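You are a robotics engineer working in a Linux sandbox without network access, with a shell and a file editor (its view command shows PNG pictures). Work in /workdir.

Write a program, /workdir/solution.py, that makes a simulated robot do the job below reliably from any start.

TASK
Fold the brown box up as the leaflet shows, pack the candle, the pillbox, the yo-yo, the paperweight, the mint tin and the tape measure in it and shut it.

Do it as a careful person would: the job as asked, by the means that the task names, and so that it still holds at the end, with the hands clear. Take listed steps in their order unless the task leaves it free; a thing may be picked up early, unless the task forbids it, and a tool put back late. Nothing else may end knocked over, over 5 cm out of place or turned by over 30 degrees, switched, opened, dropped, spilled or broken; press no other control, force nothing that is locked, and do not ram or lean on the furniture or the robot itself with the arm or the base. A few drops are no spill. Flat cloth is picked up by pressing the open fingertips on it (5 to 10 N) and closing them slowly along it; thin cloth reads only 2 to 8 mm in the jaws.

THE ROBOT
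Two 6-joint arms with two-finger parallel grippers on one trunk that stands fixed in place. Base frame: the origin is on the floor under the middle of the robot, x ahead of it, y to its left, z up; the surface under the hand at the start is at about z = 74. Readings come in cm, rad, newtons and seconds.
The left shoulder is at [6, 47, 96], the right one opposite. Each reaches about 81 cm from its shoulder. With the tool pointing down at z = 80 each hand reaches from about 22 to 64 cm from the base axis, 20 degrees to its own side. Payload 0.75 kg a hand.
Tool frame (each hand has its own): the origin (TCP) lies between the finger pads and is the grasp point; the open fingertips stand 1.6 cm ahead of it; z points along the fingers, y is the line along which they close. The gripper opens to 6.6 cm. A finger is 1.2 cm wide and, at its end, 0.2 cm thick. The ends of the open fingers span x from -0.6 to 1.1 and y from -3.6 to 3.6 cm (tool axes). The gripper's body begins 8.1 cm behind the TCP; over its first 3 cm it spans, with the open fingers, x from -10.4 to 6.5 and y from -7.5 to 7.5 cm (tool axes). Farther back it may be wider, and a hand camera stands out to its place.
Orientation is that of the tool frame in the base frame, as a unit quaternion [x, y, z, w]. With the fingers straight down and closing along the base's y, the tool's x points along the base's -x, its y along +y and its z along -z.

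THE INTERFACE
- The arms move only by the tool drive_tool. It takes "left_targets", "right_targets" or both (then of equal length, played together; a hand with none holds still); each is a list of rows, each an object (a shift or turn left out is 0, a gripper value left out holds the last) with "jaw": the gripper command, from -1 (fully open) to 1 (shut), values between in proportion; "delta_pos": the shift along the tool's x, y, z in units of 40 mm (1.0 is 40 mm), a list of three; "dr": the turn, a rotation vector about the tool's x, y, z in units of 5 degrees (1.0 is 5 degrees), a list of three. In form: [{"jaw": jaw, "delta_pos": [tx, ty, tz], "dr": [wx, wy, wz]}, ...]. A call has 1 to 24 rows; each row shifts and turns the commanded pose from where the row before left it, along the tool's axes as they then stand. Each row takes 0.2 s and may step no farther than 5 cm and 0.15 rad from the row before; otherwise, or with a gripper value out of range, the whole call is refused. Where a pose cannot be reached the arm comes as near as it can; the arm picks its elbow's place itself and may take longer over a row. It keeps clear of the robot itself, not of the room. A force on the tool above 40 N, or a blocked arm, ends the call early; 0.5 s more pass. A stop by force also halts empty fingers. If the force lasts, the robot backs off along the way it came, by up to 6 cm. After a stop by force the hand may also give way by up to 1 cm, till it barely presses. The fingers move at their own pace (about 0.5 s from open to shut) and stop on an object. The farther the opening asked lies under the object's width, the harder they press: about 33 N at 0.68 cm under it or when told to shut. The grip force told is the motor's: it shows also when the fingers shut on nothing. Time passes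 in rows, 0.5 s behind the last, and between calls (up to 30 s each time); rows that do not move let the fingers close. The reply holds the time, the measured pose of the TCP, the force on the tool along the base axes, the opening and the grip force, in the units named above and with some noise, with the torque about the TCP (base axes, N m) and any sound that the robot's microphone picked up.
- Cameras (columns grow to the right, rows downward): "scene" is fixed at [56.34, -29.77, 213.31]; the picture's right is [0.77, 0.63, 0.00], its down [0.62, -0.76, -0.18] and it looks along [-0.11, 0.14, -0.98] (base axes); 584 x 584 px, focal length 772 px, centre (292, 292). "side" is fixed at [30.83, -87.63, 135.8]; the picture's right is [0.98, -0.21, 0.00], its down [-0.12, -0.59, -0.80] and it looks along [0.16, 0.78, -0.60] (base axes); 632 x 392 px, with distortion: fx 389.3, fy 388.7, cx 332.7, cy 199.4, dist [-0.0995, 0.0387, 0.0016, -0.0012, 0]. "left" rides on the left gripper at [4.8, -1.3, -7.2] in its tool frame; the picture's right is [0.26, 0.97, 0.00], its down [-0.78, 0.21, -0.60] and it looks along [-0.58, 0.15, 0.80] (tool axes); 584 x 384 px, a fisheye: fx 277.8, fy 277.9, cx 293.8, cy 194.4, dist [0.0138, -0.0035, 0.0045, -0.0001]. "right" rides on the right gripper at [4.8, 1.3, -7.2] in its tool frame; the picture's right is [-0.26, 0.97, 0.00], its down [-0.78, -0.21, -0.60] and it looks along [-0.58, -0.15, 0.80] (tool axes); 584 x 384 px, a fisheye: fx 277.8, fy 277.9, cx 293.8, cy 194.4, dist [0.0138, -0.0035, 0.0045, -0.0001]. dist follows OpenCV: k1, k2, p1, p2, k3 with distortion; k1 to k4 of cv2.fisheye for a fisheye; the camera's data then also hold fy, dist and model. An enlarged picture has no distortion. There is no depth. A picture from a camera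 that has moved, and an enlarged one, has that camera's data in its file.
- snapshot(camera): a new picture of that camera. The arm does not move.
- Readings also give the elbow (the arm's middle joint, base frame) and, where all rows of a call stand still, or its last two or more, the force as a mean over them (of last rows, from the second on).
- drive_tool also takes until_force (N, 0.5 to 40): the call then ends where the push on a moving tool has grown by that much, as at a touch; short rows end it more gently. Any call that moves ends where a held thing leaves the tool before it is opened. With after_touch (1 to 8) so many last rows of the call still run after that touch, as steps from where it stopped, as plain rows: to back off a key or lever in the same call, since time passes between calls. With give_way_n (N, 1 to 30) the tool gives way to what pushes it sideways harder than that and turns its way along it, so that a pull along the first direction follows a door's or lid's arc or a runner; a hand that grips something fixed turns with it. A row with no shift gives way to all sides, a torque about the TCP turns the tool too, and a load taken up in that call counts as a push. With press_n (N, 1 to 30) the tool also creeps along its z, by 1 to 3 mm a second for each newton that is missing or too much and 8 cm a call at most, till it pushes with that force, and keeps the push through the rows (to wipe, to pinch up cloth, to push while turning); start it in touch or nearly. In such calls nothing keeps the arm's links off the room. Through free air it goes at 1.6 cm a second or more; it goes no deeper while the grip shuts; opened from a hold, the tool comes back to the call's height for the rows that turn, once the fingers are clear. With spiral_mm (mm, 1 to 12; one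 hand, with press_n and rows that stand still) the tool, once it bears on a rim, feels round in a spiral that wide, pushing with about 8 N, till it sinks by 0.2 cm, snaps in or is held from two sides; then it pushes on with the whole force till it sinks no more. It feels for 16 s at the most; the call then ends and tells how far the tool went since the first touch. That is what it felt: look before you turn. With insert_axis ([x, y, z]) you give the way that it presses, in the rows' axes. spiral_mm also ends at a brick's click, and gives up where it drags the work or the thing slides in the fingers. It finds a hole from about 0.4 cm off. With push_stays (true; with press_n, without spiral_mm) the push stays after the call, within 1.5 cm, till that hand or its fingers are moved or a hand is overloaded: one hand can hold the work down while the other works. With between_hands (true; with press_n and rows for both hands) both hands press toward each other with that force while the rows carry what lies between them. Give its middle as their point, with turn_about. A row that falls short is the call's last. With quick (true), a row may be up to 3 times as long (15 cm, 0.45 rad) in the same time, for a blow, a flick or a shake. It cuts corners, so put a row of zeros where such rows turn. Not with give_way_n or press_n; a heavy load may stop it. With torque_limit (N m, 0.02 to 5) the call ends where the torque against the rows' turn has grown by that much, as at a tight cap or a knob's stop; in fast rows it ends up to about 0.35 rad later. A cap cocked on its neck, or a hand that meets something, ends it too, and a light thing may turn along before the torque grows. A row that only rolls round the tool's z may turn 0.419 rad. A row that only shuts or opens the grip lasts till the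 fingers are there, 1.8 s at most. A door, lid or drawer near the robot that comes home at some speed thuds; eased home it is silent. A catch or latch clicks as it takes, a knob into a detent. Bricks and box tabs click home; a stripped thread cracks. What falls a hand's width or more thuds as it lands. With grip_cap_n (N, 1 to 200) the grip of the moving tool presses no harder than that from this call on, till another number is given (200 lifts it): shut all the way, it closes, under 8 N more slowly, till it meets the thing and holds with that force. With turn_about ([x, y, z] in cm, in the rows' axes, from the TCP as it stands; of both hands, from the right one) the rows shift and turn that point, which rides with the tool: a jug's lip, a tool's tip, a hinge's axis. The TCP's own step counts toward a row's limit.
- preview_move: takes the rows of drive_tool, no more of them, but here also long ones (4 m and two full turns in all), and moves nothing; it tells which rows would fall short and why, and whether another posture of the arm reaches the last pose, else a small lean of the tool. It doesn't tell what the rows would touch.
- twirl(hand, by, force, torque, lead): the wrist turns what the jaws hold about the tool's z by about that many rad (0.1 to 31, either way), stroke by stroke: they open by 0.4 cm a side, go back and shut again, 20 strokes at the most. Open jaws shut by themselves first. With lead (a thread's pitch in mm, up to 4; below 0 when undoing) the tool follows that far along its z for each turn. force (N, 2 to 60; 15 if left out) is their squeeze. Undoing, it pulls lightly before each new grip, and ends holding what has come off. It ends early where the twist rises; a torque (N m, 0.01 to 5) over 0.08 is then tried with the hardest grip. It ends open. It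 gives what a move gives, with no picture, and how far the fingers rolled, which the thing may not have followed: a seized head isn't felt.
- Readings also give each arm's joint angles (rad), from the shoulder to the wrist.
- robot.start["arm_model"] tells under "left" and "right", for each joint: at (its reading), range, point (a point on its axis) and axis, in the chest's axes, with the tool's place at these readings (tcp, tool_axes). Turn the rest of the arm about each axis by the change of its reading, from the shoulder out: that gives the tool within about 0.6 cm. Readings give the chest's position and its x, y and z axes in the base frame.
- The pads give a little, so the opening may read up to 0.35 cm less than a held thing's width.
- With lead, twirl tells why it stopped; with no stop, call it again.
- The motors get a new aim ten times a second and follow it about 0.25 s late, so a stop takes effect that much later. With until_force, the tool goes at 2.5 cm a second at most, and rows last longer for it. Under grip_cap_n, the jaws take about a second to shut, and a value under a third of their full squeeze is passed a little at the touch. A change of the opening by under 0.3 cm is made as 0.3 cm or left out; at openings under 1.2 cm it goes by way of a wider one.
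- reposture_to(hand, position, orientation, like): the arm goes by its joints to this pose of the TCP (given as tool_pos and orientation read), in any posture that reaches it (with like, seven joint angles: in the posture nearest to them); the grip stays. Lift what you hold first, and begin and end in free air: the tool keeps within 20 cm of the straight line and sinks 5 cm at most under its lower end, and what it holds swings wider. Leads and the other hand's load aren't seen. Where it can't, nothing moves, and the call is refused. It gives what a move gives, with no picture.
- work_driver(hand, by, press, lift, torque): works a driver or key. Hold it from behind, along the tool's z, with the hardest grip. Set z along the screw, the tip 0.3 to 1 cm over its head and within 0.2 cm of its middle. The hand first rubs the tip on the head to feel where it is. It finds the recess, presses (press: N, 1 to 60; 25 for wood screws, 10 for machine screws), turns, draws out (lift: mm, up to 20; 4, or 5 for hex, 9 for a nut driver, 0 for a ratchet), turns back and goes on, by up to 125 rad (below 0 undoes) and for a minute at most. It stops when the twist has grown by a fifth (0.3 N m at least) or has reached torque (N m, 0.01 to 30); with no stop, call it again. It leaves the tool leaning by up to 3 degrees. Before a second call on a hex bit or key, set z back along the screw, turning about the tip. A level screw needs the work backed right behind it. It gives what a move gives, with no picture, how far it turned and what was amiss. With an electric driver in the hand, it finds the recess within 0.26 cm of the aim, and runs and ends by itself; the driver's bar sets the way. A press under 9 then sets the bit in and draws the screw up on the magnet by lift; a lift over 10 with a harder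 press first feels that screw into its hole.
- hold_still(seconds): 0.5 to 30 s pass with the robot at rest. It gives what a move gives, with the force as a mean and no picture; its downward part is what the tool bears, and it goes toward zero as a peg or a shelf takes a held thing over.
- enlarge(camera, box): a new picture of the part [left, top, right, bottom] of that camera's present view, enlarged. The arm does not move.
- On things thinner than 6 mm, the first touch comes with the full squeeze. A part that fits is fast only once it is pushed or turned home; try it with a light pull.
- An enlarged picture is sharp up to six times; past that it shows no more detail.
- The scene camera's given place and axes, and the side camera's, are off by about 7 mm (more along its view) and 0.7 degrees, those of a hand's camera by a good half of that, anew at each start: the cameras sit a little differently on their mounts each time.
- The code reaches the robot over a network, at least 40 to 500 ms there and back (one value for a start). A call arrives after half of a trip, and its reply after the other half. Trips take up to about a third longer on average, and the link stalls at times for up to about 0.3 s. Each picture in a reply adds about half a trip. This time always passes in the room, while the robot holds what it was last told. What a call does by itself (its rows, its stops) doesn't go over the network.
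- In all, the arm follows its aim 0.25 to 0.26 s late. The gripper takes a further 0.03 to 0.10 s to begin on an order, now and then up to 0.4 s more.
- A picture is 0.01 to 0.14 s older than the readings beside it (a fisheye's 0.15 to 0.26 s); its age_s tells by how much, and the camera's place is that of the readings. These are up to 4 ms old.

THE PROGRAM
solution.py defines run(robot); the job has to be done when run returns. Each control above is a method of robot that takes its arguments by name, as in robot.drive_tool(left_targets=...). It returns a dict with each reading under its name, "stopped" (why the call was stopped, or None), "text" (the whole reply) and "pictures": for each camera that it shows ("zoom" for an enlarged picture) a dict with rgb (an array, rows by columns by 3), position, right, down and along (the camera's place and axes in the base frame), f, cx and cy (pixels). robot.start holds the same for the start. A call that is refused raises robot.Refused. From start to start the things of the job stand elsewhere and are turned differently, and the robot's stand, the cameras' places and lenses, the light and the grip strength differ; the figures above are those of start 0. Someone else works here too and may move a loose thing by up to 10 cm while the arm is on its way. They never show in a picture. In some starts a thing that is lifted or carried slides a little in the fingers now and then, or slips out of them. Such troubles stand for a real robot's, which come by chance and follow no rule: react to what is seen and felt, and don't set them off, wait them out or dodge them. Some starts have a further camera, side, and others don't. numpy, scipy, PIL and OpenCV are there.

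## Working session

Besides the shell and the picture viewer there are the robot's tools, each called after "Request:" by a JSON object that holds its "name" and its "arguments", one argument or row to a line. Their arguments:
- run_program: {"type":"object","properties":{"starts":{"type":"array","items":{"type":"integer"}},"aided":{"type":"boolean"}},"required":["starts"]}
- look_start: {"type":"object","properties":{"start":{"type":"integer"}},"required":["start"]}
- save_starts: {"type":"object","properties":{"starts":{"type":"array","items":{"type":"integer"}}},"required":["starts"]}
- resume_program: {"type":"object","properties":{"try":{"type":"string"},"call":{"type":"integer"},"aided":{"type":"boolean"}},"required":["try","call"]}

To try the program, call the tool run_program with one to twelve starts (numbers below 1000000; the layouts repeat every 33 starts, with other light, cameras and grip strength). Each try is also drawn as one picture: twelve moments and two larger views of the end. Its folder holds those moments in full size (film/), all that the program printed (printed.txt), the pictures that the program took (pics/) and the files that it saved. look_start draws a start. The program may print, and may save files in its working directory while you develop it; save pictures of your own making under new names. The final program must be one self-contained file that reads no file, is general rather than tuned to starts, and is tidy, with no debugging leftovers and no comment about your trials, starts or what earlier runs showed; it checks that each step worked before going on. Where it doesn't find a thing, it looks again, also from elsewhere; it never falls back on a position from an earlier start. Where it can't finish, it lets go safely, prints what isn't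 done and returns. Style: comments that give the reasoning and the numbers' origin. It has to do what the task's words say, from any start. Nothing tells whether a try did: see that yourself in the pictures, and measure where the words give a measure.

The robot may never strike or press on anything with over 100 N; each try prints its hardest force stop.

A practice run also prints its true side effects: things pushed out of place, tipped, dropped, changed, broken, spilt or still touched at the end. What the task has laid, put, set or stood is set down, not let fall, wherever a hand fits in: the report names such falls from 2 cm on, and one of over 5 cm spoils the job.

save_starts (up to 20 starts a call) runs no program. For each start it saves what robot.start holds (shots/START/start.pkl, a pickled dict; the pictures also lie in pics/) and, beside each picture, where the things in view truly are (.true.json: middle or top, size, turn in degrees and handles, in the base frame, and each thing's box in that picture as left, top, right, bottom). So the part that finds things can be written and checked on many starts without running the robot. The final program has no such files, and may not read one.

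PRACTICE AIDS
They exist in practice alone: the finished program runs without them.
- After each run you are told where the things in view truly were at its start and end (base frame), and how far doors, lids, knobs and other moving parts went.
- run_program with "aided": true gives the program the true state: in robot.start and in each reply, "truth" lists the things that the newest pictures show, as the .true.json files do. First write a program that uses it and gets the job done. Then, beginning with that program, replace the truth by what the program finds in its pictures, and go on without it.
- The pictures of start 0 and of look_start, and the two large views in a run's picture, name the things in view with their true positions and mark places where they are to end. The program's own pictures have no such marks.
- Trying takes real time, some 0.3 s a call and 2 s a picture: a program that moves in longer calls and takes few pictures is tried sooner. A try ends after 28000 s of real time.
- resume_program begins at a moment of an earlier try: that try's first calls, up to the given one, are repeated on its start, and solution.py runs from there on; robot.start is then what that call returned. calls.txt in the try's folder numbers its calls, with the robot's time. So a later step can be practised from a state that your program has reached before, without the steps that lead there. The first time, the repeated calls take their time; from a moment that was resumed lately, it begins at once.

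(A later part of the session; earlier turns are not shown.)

```bash
cd /workdir; cat s/f_room.py; cat w/dev.py; cat w/ld2.py; cat w/t30.py; ls runs/098_start130 | tail -30; ls runs/098_start130/pics | tail
```

```text
# ------------------------------------------------------------------------------------------ the table's map

CARD_WARMTH = 0.46      # how much warmer card is than the grey table, under any light
BOARD_TOP, THING_TOP, BASKET_TOP = 0.9, 3.6, 7.6       # heights over the table


def neutral_of(view, seen):
    """Warmth and lightness of the table, the commonest bright and colourless surface in a view."""
    warm, light = warmth(view)[seen], lightness(view)[seen]
    plain = (abs(warm) < 0.25) & (light > np.percentile(light, 35))
    counts, edges = np.histogram(warm[plain], 25, (-0.25, 0.25))
    common = plain & (abs(warm - edges[counts.argmax()] - 0.01) < 0.03)
    return np.median(warm[common]), np.median(light[common])


def find_box(camera, box, turns):
    """Slide the box's silhouette over the card-coloured parts of the table, turned by each of `turns`."""
    grid = Grid((0, -90), (90, 45), 0.5)
    view, seen = grid.view(camera, TABLE), ~camera.misses(grid.points(TABLE))
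    neutral, table_light = neutral_of(view, seen)
    card = np.clip((warmth(view) - neutral) / CARD_WARMTH * 2 - 1, -1, 1)
    card[~seen | ((card < 0) & (lightness(view) < table_light - 0.7))] = 0      # the robot hides what lies there
    patch = Grid(box.origin[:2] - 40, box.origin[:2] + 40.1, grid.cell)
    shape = box.cast(camera.p, unit(patch.points(TABLE) - camera.p))[1] >= 0
    rim = morph(shape, cv2.MORPH_DILATE, 4) & ~shape
    # The rim weighs as much as the shape, so a stretch of wooden floor scores nothing.
    template = (shape / shape.sum() - rim / rim.sum()).astype(np.float32)
    best = (-np.inf,)
    for angle in turns:
        turned = cv2.warpAffine(template, cv2.getRotationMatrix2D((80, 80), -float(angle), 1), (161, 161))
        score = cv2.filter2D(card.astype(np.float32), -1, turned, borderType=cv2.BORDER_CONSTANT)
        cell = np.unravel_index(score.argmax(), score.shape)
        best = max(best, (score[cell], *grid.xy[cell], angle))
    score, x, y, angle = best
    return box.moved((x, y, TABLE), (box.yaw + angle + 180) % 360 - 180), score


def parts_of(mask):
    """The connected parts of a mask, largest first."""
    count, labels, stats, _ = cv2.connectedComponentsWithStats(mask.astype(np.uint8))
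    return [labels == k for k in sorted(range(1, count), key=lambda k: -stats[k, cv2.CC_STAT_AREA])]


def filled(shape, corners):
    return cv2.fillPoly(np.zeros(shape, np.uint8), [np.round(corners).astype(np.int32)], 1) > 0


def points_of(mask):
    return cv2.findNonZero(mask.astype(np.uint8))


class Room:
    """Where the table ends and how high the things on it stand."""
    LEVELS = vec(0, 1.6, 4.2, 6.2, 8.3, 11, 15, 20)

    def __init__(self, cameras, blank):
        """The pictures differ in where the arms stand; the brightest of them shows each spot."""
        self.caution = 0.0      # room that is asked on top, after a move was refused
        grid = self.grid = Grid((5, -85), (90, 65), 0.4)
        views = np.array([grid.view(camera, TABLE) for camera in cameras])
        behind = np.array([camera.misses(grid.points(TABLE)) for camera in cameras])
        brightest = (np.array([blur(lightness(view), 2) for view in views]) - 9 * behind).argmax(0)
        view, seen = np.take_along_axis(views, brightest[None, ..., None], 0)[0], ~behind.all(0)
        self.neutral, self.light = neutral_of(view, seen)
        warm, light = blur(warmth(view), 1) - self.neutral, lightness(view) - self.light
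        on_blank = morph(panel_under(blank.local(grid.points(TABLE))[..., :2]) >= 0, cv2.MORPH_DILATE, 5)

        blue = parts_of(morph(seen & (warm < -0.25), cv2.MORPH_CLOSE, 1))
        if not blue:
            raise Unfinished("the board is not in view")
        board = filled(seen.shape, cv2.boxPoints(cv2.minAreaRect(points_of(blue[0]))))
        self.off_board = grid.distance_to(board)
        open_ground = morph(seen, cv2.MORPH_ERODE, 2) & ~on_blank & (self.off_board > 1.5)

        # The table's near edge is the line that best parts its grey from the wooden floor and the robot's stand.
        near = open_ground & (abs(grid.xy[..., 1]) < 45) & (grid.xy[..., 0] < 55)
        votes, lines = np.where((abs(warm) < 0.12) & (light > -0.45), 1, -1)[near], []
        for heading in range(-70, 71, 2):
            inward = vec(cos(heading), sin(heading))
            below, marks = np.histogram(grid.xy[near] @ inward, np.arange(0, 40, grid.cell), weights=votes)
            lines.append((np.cumsum(below).min() + votes[grid.xy[near] @ inward < 0].sum(),
                          marks[np.cumsum(below).argmin() + 1], *inward))
        self.edge = vec(*min(lines)[1:])

        # Leaflet and baskets are cream-coloured, a little warmer than the table even where that is shaded.
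        standing = open_ground & (abs(warm) > 0.055) & (self.support(grid.xy) > 2)
        self.height = np.select([self.off_board < -1.8, board], [THING_TOP, BOARD_TOP], 0.0)
        brown = morph(warm > 0.2, cv2.MORPH_OPEN, 2)
        for part in parts_of(morph(morph(standing, cv2.MORPH_OPEN, 1), cv2.MORPH_CLOSE, 2)):
            if part.sum() * grid.cell ** 2 > 25:
                part = filled(part.shape, cv2.convexHull(points_of(part)))
                if len(parts_of(part & brown)) > 4:
                    # The leaflet, known by its many drawings, leans back: it rises by 1.3 cm a cm at most.
                    self.height[part] = (1 + 1.3 * grid.cell * np.cumsum(part, axis=1))[part]
                else:
                    self.height[morph(part, cv2.MORPH_DILATE, 3)] = BASKET_TOP
        self.clear = np.array([grid.distance_to(self.height > max(level - 0.6, 0)) for level in self.LEVELS])

    def support(self, points):
        """How far inside the table's edge the points lie."""
        return points[..., :2] @ self.edge[1:] - self.edge[0]

    def clearance(self, points):
        """Level distance from each point to the nearest thing that stands as high."""
        level = np.clip(np.searchsorted(self.LEVELS, points[..., 2] - TABLE, "right") - 1, 0, None)
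        cells = np.clip(np.round(self.grid.cells(points)), 0, vec(*self.height.shape[::-1]) - 1).astype(int)
        return self.clear[level, cells[..., 1], cells[..., 0]]

    def ease(self, hand, p, R):
        return np.minimum(ease(hand, p, R), self.clearance(outline_of(p, R)).min(-1) - 0.8) - self.caution


class Need(NamedTuple):
    """What a step asks of one arm: any one of the ways, each a few key poses in the box frame."""
    hand: str
    ways: dict


class Places:
    """Many places for the box, judged all at once."""

    def __init__(self, room, origins, yaws):
        self.room, self.origins, self.yaws = room, origins, yaws
        self.R = turn(UP, yaws)

    def points(self, local):
        return self.origins[:, None] + local @ np.swapaxes(self.R, 1, 2)

    def only(self, chosen):
        return Places(self.room, self.origins[chosen], self.yaws[chosen])

    def footing(self, box):
        """Room round the box; its floor and side walls have to lie on the table."""
        clear = self.room.clearance(self.points(box.local(box.edges()[::4]))).min(1) - 0.6
        reach = HALF_WIDTH + (4.2 if box.angles["near side"] < 50 else 0)
        feet = [(-reach, 0, 0)] + [(-9, y, 0) for y in (-8, 8)] + [(-7, -26, 0)]
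        return np.minimum(clear, self.room.support(self.points(np.array(feet))).min(1))

    def ease(self, hand, poses):
        p = self.points(np.array([pose.p for pose in poses]))
        R = self.R[:, None] @ np.array([pose.R for pose in poses])
        return np.fmin(self.room.ease(hand, p, R).min(1), wrist_ease(inverse(hand, p, R)))

    def suit(self, needs):
        worst = np.full(len(self.yaws), 9.0)
        for need in needs:
            worst = np.minimum(worst, np.max([self.ease(need.hand, poses) for poses in need.ways.values()], 0))
        return worst


def place_of(room, box):
    return Places(room, box.origin[None], vec(box.yaw))


def best_way(room, box, need):
    """The first way that has room enough, or else the roomiest."""
    here = place_of(room, box)
    return max(need.ways, key=lambda way: min(here.ease(need.hand, need.ways[way])[0], 0.5))


def better_place(room, box, needs, later, carry):
    """Where to move the box for `needs`, with an eye on `later`; None if it is as well off where it is."""
    here = place_of(room, box)
    now = min(here.suit(needs)[0], here.footing(box)[0] + 1)
    if now >= 0:
        return None
    yaws = np.arange(-60, 36, 4.0) if carry.turns else box.yaw
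    x, y, yaw = (k.ravel() for k in np.meshgrid(np.arange(26, 50.0), np.arange(-38, -4.0), yaws))
    places = Places(room, np.c_[x, y, np.full_like(x, TABLE)], yaw)
    least = min(here.footing(box)[0], 0.3) - 0.3
    for share in (1, 0.75, 0.5, 0.25):      # the way there has to be as free as the place itself
        on_the_way = Places(room, box.origin + (places.origins - box.origin) * share,
                            box.yaw + (places.yaws - box.yaw) * share)
        places = places.only(on_the_way.footing(box) >= least)
        if not len(places.yaws):
            return None
    suit = np.minimum(places.suit(needs + [carry.need]), places.footing(box) + 1)
    trip = np.linalg.norm(places.origins - box.origin, axis=1) + abs(places.yaws - box.yaw) / 4
    best = np.argmax(np.minimum(suit, 1.5) + 0.3 * np.clip(places.suit(later), -4, 1) - 0.02 * trip)
    return box.moved(places.origins[best], places.yaws[best]) if suit[best] > now + 0.3 else None


# =============================================================== DEV
import pickle, builtins, traceback, time, os
np.set_printoptions(precision=2, suppress=True, linewidth=200)
_log = open('out.txt', 'w')
def print(*a): builtins.print(*a, file=_log, flush=True)
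def tname(h): return 'brown box ' + h.replace('far', 'left').replace('near', 'right').replace('wing', 'lid wing').replace('tuck', 'lid flap')
def short(h): return {'front wall': 'F', 'wall top': 'T', 'inner wall': 'I', 'back wall': 'B', 'lid': 'L', 'tuck': 'K'}.get(h) or ''.join(w[0] for w in h.split())
_call = Rig.call
def call(self, control, **k):
    r = _call(self, control, **k); self.n = getattr(self, 'n', 0) + 1
    if 'truth' in r:
        self.newest = {x['name'] for x in r['truth']}; self.truth = {**getattr(self, 'truth', {}), **{x['name']: x for x in r['truth']}}
    if control == 'drive_tool' and r.get('stopped'): print('   STOP', self.n, r['stopped'][11:70]); builtins.print('STOP', r['stopped'], file=_trace)
    if 'out of reach' in r['text']: print('   ', self.n, [l[:200] for l in r['text'].split('\n') if 'out of reach' in l])
    for l in re.findall(r'heard:.*', r['text']): print('   ', self.n, l[:80])
    return r
Rig.call = call
_trace = open('trace.txt', 'w'); JOB = []
def extra(arm, b, goal):
    T = getattr(arm.rig, 'truth', None); st = getattr(JOB[0], 'step', None)
    if not T or 'brown box' not in T: return []
    h = st.hinges[-1] if st and st.hinges else 'lid'
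    return ['r', (np.degrees(rotation_vector(arm.pose().R @ goal.R.T)) @ b.R).round(1), 'box', b.local(vec(*T['brown box']['centre']))[:2].round(1), T['brown box'].get('tilt'), T.get(tname(h), {}).get('now')]
_send = Arm.send
def send(self, rows, quick):
    goal = self.goal
    try: return _send(self, rows, quick)
    finally:
        b = JOB[0].box; builtins.print(self.rig.n, f'{self.rig.reply["time_s"]:.0f}', self.hand[0], len(rows), 'Q' * quick, b.local(goal.tips), 'e', (self.pose().tips - goal.tips) @ b.R, 'F', vec(*self.read('ft_force')).round(), f'p{np.linalg.norm(self.push):.0f} w{self.opening:.1f}/{self.read("width")} f{self.read("finger_force")}',
            *extra(self, b, goal), 'way', self.way.round().astype(int), 't', self.trim.round(1), file=_trace, flush=True)
Arm.send = send
_pic = Rig.picture
def picture(self, camera, room, part=None):
    c = _pic(self, camera, room, part); c.raw = dict(next(iter(self.reply['pictures'].values()))); c.name = camera; return c
Rig.picture = picture
def keep(c): return dict(raw=c.raw, p=c.p, R=c.R, bodies=c.bodies, name=c.name)
def plain(b): return (b.origin, b.yaw, dict(b.angles))
ARM = ('zero', 'mount', 'way', 'trim', 'aimed', 'push', 'opening', 'cap', 'cap_sent', 'in_step')
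class Dev(Job):
    def __init__(self, robot):
        JOB.append(self); self.k = 0; self.tb = None; self.data = None
        if not RESUME:
            super().__init__(robot); self.whole.raw = robot.start['pictures']['scene']; self.whole.name = 'scene'; self.rig.n = 0
            self.rig.truth = {x['name']: x for x in robot.start.get('truth', [])}; return
        s = pickle.load(open('/workdir/runs/' + RESUME, 'rb')); robot.start['pictures'] = {'scene': s['whole']['raw']}
        super().__init__(robot); cam = lambda d: Camera(d['raw'], d['bodies']).placed(d['p'], d['R'])
        self.whole = cam(s['whole']); self.whole.raw = s['whole']['raw']; self.whole.name = 'scene'
        self.box, self.blank = Box(*s['box']), Box(*s['blank']); self.tb = s['tb']; self.saved = s['overviews']
        self.overviews = [cam(d) for d in s['overviews']]; self.map_room()
        names = [k.name for k in self.steps]; self.steps = self.steps[[k[:7] if s['step'][:7] == 'packing' or FROM else k for k in names].index(FROM[:7] or (s['step'][:7] if s['step'][:7] == 'packing' else s['step'])):]
        self.rig.n, self.rig.truth, self.rig.clicks = s['n'], s['truth'], s['clicks']
        for h, a in self.arms.items():
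            a.__dict__.update(s[h][0]); a.sent, a.goal = Pose(*s[h][1]), Pose(*s[h][2])
    def mark(self, step):
        s = dict(whole=keep(self.whole), box=plain(self.box), blank=plain(self.blank), tb=self.tb, step=step.name, n=self.rig.n, truth=self.rig.truth, clicks=self.rig.clicks,
                 overviews=self.saved if RESUME else [keep(c) for c in self.overviews])
        for h, a in self.arms.items(): s[h] = ({k: getattr(a, k) for k in ARM}, tuple(a.sent), tuple(a.goal))
        pickle.dump(s, open(f'state_{self.rig.n}.pkl', 'wb'))
    def true_box(self):
        T = self.rig.truth; t = T['brown box']; b = Box((*t['centre'][:2], TABLE), t['yaw'] % 360 - 180, {h: T.get(tname(h), {}).get('now', 0) for h in HINGES})
        if tname('lid') in T:
            p = b.local(vec(*T[tname('lid')]['pivot'])); a = np.degrees(np.arctan2(p[2] - .15, -8.65 - p[1])); b.angles['back wall'] = a if a > 4 else 0
        return b
    def store(self, kind, c, **more):
        self.k += 1
        pickle.dump(dict(kind=kind, cam=keep(c), box=plain(self.box), truth=self.rig.truth, newest=getattr(self.rig, 'newest', None), n=self.rig.n, tb=self.tb, **more), open(f'd{self.k:03d}_{kind}.pkl', 'wb'))
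    def scene(self, points=None):
        self.last = super().scene(points); return self.last
    def hand_view(self, arm):
        r = super().hand_view(arm); self.slant = r[0]; return r
    def look(self, hinges=(), earlier=None):
        before = plain(self.box)
        try: super().look(hinges, earlier)
        finally: self.store('look', self.last, before=before, hinges=hinges, slant=keep(self.slant))
        A = self.box.angles; t = self.true_box() if self.rig.truth else None
        fr = lambda h: t and tname('lid' if h == 'back wall' else h) in self.rig.newest
        off = lambda h: fr(h) and abs(t.angles[h] - A[h]) > 3
        print(f'  look {self.rig.n} t{self.rig.reply["time_s"]:.0f}', self.box.origin[:2].round(1), round(self.box.yaw), *(['err', np.r_[self.box.origin[:2] - t.origin[:2], self.box.yaw - t.yaw].round(1)] if t and VERBOSE else []),
              ' '.join(f'{short(h)}{A[h]:.0f}' + (f'/{t.angles[h]:.0f}' if fr(h) else '') for h in HINGES if h in hinges or abs(A[h] - before[2][h]) > 3 or off(h)))
    def box_has_moved(self):
        b = self.box; m = super().box_has_moved()
        if m: print('   glance', self.rig.n, (self.box.origin - b.origin)[:2], self.box.yaw - b.yaw); self.store('glance', self.last)
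        return m
    def find_things(self):
        self.mark(self.step); F = super().find_things(); self.store('things', self.last); T = self.rig.truth
        print('  things', ' '.join(f'{k.name[:4]}' + ('?' if k.name not in F else (str(self.box.local(F[k.name].foot)[:2].round(1)) if self.box.holds(F[k.name].foot) or VERBOSE > 1 else '') + (f' e{e:.1f}' if (e := np.linalg.norm(F[k.name].foot[:2] - T[k.name]['centre'][:2]) if k.name in T else 0) > .6 else '')) for k in KINDS))
        return F
    def note(self, text):
        if text == 'none': return
        if text[:4] == 'lift': return print(text[4:])
        if not self.rig.truth: return
        c = self.rig.picture('scene', None, self.whole.frame_round(self.box.point(vec(0, 3, 5) + np.array([[-12, -10, 0], [12, 10, 0], [-12, 10, 0], [12, -10, 0]])))); t = self.true_box()
        print('    ', text, ' '.join(f'{short(h)}{t.angles[h]:.0f}' for h in HINGES if tname(h) in self.rig.newest or h == 'back wall'), self.box.local(t.origin)[:2].round(1), 'tilt', self.rig.truth['brown box'].get('tilt'),
              'err', (self.right.pose().p - self.right.goal.p).round(1), self.box.local(self.left.pose().tips).round(1))
    def calibrate(self, arm):
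        super().calibrate(arm); print('cal', arm.hand, len(self.sightings), np.degrees(arm.zero), arm.mount[:3], 't', self.rig.reply['time_s'])
    def prepare(self):
        if not RESUME: super().prepare()
        self.begun = True
    def way(self, need):
        w = super().way(need); e = place_of(self.room, self.box).ease(need.hand, need.ways[w])[0]
        if e < .4 or w != next(iter(need.ways)): print('   way', need.hand[0], w, round(e, 1))
        return w
    def work_through(self, step, later):
        self.mark(step); print('STEP', self.rig.n, step.name)
        if UNTIL and step.name.startswith(UNTIL): raise SystemExit
        self.snags = 0; self.step = step
        if RESUME and FROM[:8] == 'packing+' and isinstance(step, Pack): step.set_in = {k.name for k in KINDS[:int(FROM[8:] or 6)]}
        super().work_through(step, later)
    def attempt(self, work, hinges=()):
        def w():
            try: work()
            except Snag:
                self.snags = getattr(self, 'snags', 0) + 1
                if self.snags > (6 if isinstance(getattr(self, 'step', 0), Pack) else 2) and VERBOSE == 2: print(traceback.format_exc()[-500:]); raise SystemExit
                raise
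        super().attempt(w, hinges)
_carry = Carry.run
def carry_run(self, job, place): print('  carry to', place.origin[:2], place.yaw); _carry(self, job, place)
Carry.run = carry_run
_take = Pack.take
def take(self, job, thing, move):
    R = move.pick.R; print('  move', job.rig.n, thing.kind.name, move.hand, thing.foot[:2].round(1), '->', move.put.tips[:2].round(1), 'pitch', round(np.degrees(np.arccos(min(-R[2, 2], 1)))), 'packs' * move.packs)
    try: m = _take(self, job, thing, move)
    finally: job.store('hand', job.slant, thing=(thing.kind.name, thing.foot, thing.heading))
    print('     seen', (m.pick.p - move.pick.p)[:2], 'w', job.arms[move.hand].read('width')); return m
Pack.take = take
_slide = Pack.slide
def slide(job, a, b): print('  slide', job.rig.n, job.box.local(a.tips).round(1), job.box.local(b.tips).round(1)); _slide(job, a, b)
Pack.slide = staticmethod(slide)
def run(robot):
    try: Dev(robot).run()
    except SystemExit: pass
    except Exception: print(traceback.format_exc()[-900:])
def front_note(job, text, save=False):
    c = job.rig.picture('scene', None, job.whole.frame_round(job.box.point(np.array([[-10, 7, 2], [10, 10, 5.]])), 2)); T = job.rig.truth
    print('    ', text, ' '.join(f'{short(h)}{T[tname(h)]["now"]:.0f}' for h in HINGES if tname(h) in job.rig.newest), 'w', job.left.read('width'), job.left.read('finger_force'), 'tips', job.box.local(job.left.pose().tips), 'box', job.box.local(vec(*T['brown box']['centre'])))
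_through = RollFront.through
def through(self, job, rows, pitch, push, x=-2.0):
    _through(self, job, rows, pitch, push, x)
    if VERBOSE > 2 and job.rig.truth and rows: front_note(job, f'thru {rows[-1][0]:.1f},{rows[-1][1]:.1f}')
RollFront.through = through
_grip = Arm.grip
def grip(self, opening, cap=200):
    w = _grip(self, opening, cap)
    if VERBOSE > 2 and self.hand == 'left' and self.rig.truth and isinstance(getattr(JOB[0], 'step', 0), RollFront): front_note(JOB[0], 'grip')
    return w
Arm.grip = grip
exec(open('/workdir/w/load.py').read())
def job_of(run,state):
    s=pickle.load(open(f'/workdir/runs/{run}/{state}','rb')); cam=lambda d:Camera(d['raw'],d['bodies']).placed(d['p'],d['R'])
    j=Job.__new__(Job); j.whole=cam(s['whole']); j.box,j.blank=Box(*s['box']),Box(*s['blank']); j.overviews=[cam(d) for d in s['overviews']]; j.map_room(); return j
def at(run,n,kind='look'):
    for f in sorted(glob.glob(f'/workdir/runs/{run}/d*_{kind}.pkl')):
        if pickle.load(open(f,'rb'))['n']>=n: return rec(f)
def tname(h): return 'brown box ' + h.replace('far', 'left').replace('near', 'right').replace('wing', 'lid wing').replace('tuck', 'lid flap')
def true_box(T):
    t = T['brown box']; b = Box((*t['centre'][:2], TABLE), t['yaw'] % 360 - 180, {h: T.get(tname(h), {}).get('now', 0) for h in HINGES})
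    p = b.local(vec(*T[tname('lid')]['pivot'])); a = np.degrees(np.arctan2(p[2] - .15, -8.65 - p[1])); b.angles['back wall'] = a if a > 4 else 0
    return b
def sh(b): return f"{b.origin[:2]} {b.yaw:.0f} "+' '.join(f"{''.join(w[0] for w in h.split())}{b.angles[h]:.0f}" for h in ('back wall','lid','tuck','far wing','near wing','far back ear','near back ear'))
exec(open("/workdir/w/ld2.py").read())
def show(items,W=500):
    top,bot=[],[]
    for run,n in items:
        j=job_of(run,os.path.basename(sorted(glob.glob(f'/workdir/runs/{run}/state_*.pkl'))[0])); d=at(run,n); c,s=d['c'],d['s']; c.room=s.room=j.room
        top.append(cv2.resize(draw(c,d['b']),(W,W))); s=fit_edges(s,d['b'],(6,4,3),camera_play=(.25,.5)).camera; bot.append(cv2.resize(draw(s,d['b']),(W,W*384//584)))
    cv2.imwrite('/workdir/w/m.png',np.vstack([np.hstack(top),np.hstack(bot)]))
if __name__=='__main__': show([('087_start'+k.split(':')[0] if '_' not in k else k.split(':')[0],int(k.split(':')[1])) for k in sys.argv[1:]])
d004_look.pkl
d005_look.pkl
d006_look.pkl
d007_look.pkl
d008_look.pkl
d009_look.pkl
d010_look.pkl
d011_look.pkl
d012_look.pkl
d013_look.pkl
d014_look.pkl
d015_look.pkl
d016_look.pkl
d017_look.pkl
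d018_look.pkl
d019_look.pkl
d020_look.pkl
film
film.png
out.txt
pics
printed.txt
solution.py
state_174.pkl
state_330.pkl
state_362.pkl
state_383.pkl
state_405.pkl
state_77.pkl
trace.txt
475_zoom.json
475_zoom.png
476_right.json
476_right.png
477_scene.json
477_scene.png
478_zoom.json
478_zoom.png
479_right.json
479_right.png
```

```bash
cd /workdir; cat w/load.py; python3 w/t30.py 098_start130:410 098_start123:460 098_start123:450; tail -32 runs/098_start130/trace.txt | cut -c1-150
```

```text
import pickle,json,glob,sys,time,os
for f in sorted(glob.glob('/workdir/s/*.py')): exec(compile(open(f).read(),f,'exec'))
sys.path.insert(0,'/workdir/w'); from mont import mont
np.set_printoptions(precision=2,suppress=True,linewidth=200)
def bodies_of(r): return np.concatenate([body_of(h,vec(*r[h+'_joint angles'])[[0,1,3,4,5,6]],r[h+'_width']) for h in('right','left')])
def start(s):
    st=pickle.load(open(f'/workdir/shots/{s}/start.pkl','rb'))
    T={t['name']:t for f in glob.glob(f'/workdir/shots/{s}/pics/*.true.json') for t in json.load(open(f))['things']}
    return st,T
def draw(cam,box,scale=1):
    im=cv2.resize(np.ascontiguousarray(cam.image[...,::-1]).astype(np.uint8),None,fx=scale,fy=scale); L=Lines(cam,box)
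    for u,p,s in zip(L.pixels,L.polarity,L.support(1)):
        cv2.circle(im,tuple(int(k) for k in((u+.5)*scale-.5)*16),10,((0,255,0) if p else(255,255,0)) if s>.45 else ((0,0,255) if p else(255,0,255)),-1,shift=4)
    return im
def rec(f):
    d=pickle.load(open(f,'rb')); k=d['cam']; d['c']=Camera(k['raw'],k['bodies']).placed(k['p'],k['R']); d['b']=Box(*d['box']); k=d.get('slant'); d['s']=k and Camera(k['raw'],k['bodies']).placed(k['p'],k['R']); return d
381 639 r 20 Q [  0.67 -24.78  18.  ] e [-0.04 -0.03  0.09] F [11. -1. -2.] p0 w6.6/6.61 f0.1 way [-1 -1  1  1  1 -1] t [ 0. -0. -0.]
384 649 r 20 Q [ 10.22 -15.24  13.46] e [-0.19  0.01  0.09] F [-16.  -5.  -2.] p0 w6.6/6.61 f0.1 way [ 1  1 -1 -1  1  1] t [ 0. -0. -0.]
385 652 r 15 Q [11.71 -8.03  7.85] e [-0.16  0.05  0.09] F [-3. -1.  3.] p0 w6.6/6.61 f0.1 way [ 1  1  1  0 -1  1] t [ 0. -0. -0.]
387 654 r 3  [11.71 -8.03  1.45] e [-0.07  0.15  0.27] F [5. 3. 4.] p0 w6.6/6.61 f0.0 way [ 1  1  1  1 -1  1] t [ 0. -0. -0.]
388 656 r 2  [10.61 -7.73  1.35] e [0.05 0.11 0.15] F [24. 14. -7.] p0 w6.6/6.61 f0.1 way [ 1 -1  1  1 -1  1] t [ 0. -0. -0.]
389 656 r 1  [10.61 -7.73  1.35] e [-0.1  -0.02 -0.06] F [24. 16. -7.] p0 w6.6/6.61 f0.0 way [ 0 -1  1  1 -1  1] t [-0.  -0.1 -0.1]
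390 657 r 1  [10.61 -7.73  0.85] e [-0.2  -0.07 -0.29] F [-2. -2.  5.] p5 w6.6/6.61 f0.1 way [ 0  1  0  1 -1  1] t [-0.  -0.1 -0.1]
391 658 r 2  [10.61 -7.73  0.85] e [-0.17 -0.05 -0.34] F [4. 3. 7.] p7 w6.6/6.61 f0.0 way [ 0  1  0  1 -1  1] t [-0.  -0.1 -0.1]
392 660 r 2  [10.61 -7.73  0.85] e [-0.13 -0.02 -0.41] F [-0.  0. 16.] p19 w6.6/6.58 f0.1 way [ 0  1  0  1 -1  1] t [-0.  -0.1 -0.1]
393 661 r 2  [10.61 -7.73  0.85] e [-0.13 -0.   -0.42] F [-11.  -7.  20.] p23 w6.6/6.58 f0.0 way [ 0  1  0  1 -1  1] t [-0.  -0.1 -0.1]
394 662 r 4  [ 9.97 -8.39  0.85] e [-0.12  0.06 -0.48] F [10.  5. 17.] p23 w6.6/6.58 f0.1 way [-1  1  1  1  1  1] t [-0.  -0.1 -0.1]
395 664 r 4  [ 9.02 -8.75  0.78] e [-0.15  0.16 -0.47] F [11.  6. 18.] p23 w6.3/6.24 f0.0 way [-1  1  1  1 -1  1] t [-0.  -0.1 -0.1]
396 666 r 4  [ 7.95 -8.44  0.64] e [-0.26  0.15 -0.39] F [10.  6. 16.] p23 w5.3/5.29 f0.0 way [-1  1  1  1 -1  1] t [-0.  -0.1 -0.1]
397 667 r 4  [ 7.35 -7.65  0.5 ] e [-0.34  0.1  -0.28] F [10.  6. 13.] p23 w3.9/4.03 f2.6 way [ 1  1  1 -1 -1  1] t [-0.  -0.1 -0.1]
398 669 r 4  [ 7.27 -6.85  0.39] e [-0.4   0.05 -0.21] F [ 6.  3. 20.] p23 w2.5/2.58 f0.1 way [ 1  1  1 -1 -1  1] t [-0.  -0.1 -0.1]
399 670 r 4  [ 7.63 -6.18  0.33] e [-0.48 -0.02 -0.22] F [-12.  -7.  19.] p23 w1.0/1.01 f0.0 way [ 1  1 -1  1  1  1] t [-0.  -0.1 -0.1]
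400 672 r 4  [ 6.59 -7.89  0.47] e [ 0.04  0.54 -0.23] F [13.  9. 14.] p23 w5.0/5.12 f2.2 way [-1  1  1 -1 -1 -1] t [-0.  -0.1 -0.1]
401 673 r 2  [ 6.59 -7.89  0.47] e [-0.07  0.32 -0.22] F [9. 7. 0.] p0 w5.0/5.07 f1.5 way [-1  1  1 -1 -1 -1] t [-0.  -0.1 -0.1]
402 678 r 20 Q [  2.28 -22.23  16.46] e [-0.13 -0.14  0.06] F [12.  0. -2.] p0 w6.6/6.61 f0.0 way [-1 -1  1  1 -1 -1] t [-0.  -0.  -0.1]
403 680 r 5 Q [  0.73 -24.54  18.  ] e [-0.14 -0.02  0.08] F [11. -1. -2.] p0 w6.6/6.61 f0.2 way [-1 -1  1  1 -1 -1] t [-0.  -0.  -0.1]
406 691 r 20 Q [10.51 -7.91 12.64] e [-0.23 -0.    0.05] F [-15.  -6.  -1.] p0 w3.0/3.0 f0.1 way [ 1  1 -1 -1  1  1] t [-0. -0. -0.]
407 693 r 8 Q [10.8  -0.    9.56] e [-0.21  0.04  0.18] F [-18. -12.  -0.] p0 w3.0/3.0 f0.2 way [ 1  1 -1 -1  1  1] t [-0. -0. -0.]
409 696 r 5  [10.8  -0.    2.56] e [-0.08 -0.02  0.24] F [4. 3. 4.] p0 w3.0/3.0 f0.2 way [ 1  1  1 -1 -1  1] t [-0. -0. -0.]
410 697 r 2  [10.8  -0.    2.56] e [-0.18  0.15  0.26] F [3. 3. 7.] p0 w0.0/0.2 f33.1 way [ 1  1  1 -1 -1  1] t [-0. -0. -0.]
411 699 r 7  [10.32  0.    2.56] e [0.02 0.1  0.3 ] F [17.  9. -5.] p0 w0.0/0.17 f32.9 way [-1 -1  1  1 -1 -1] t [-0. -0. -0.]
412 700 r 1  [10.32  0.    2.56] e [-0.08  0.04  0.26] F [-3. -0.  6.] p0 w0.0/0.17 f33.4 way [-1  1  1  1 -1 -1] t [-0.  -0.1 -0.3]
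413 701 r 1  [10.32  0.    2.56] e [0.03 0.08 0.27] F [-15.  -9.   8.] p0 w0.0/0.17 f32.5 way [-1  1 -1  1 -1 -1] t [ 0.  -0.1 -0.5]
414 702 r 1  [10.32  0.    2.56] e [0.1  0.1  0.25] F [ 8.  5. 15.] p0 w0.0/0.2 f33.0 way [-1  1  1  1 -1 -1] t [ 0.  -0.2 -0.7]
415 704 r 2  [10.32  0.    2.56] e [0.08 0.11 0.28] F [0. 1. 0.] p0 w3.0/3.0 f0.0 way [-1  1  1  1 -1 -1] t [ 0.  -0.2 -0.7]
416 709 r 20 Q [  5.55 -20.73  15.78] e [-0.25 -0.19 -0.18] F [14. -1. -1.] p0 w6.6/6.58 f0.2 way [-1 -1  1  1  1 -1] t [ 0.  -0.1 -0.3]
417 711 r 8 Q [  0.82 -26.01  18.  ] e [-0.26 -0.07 -0.2 ] F [12. -4. -2.] p0 w6.6/6.58 f0.0 way [-1 -1  1  1  0 -1] t [ 0.  -0.1 -0.3]
423 718 r 6 Q [  1.43 -35.08  18.  ] e [-0.29 -0.   -0.15] F [-8.  7. -2.] p0 w6.6/6.58 f0.1 way [-1  1 -1 -1  1 -1] t [ 0.  -0.  -0.2]
```

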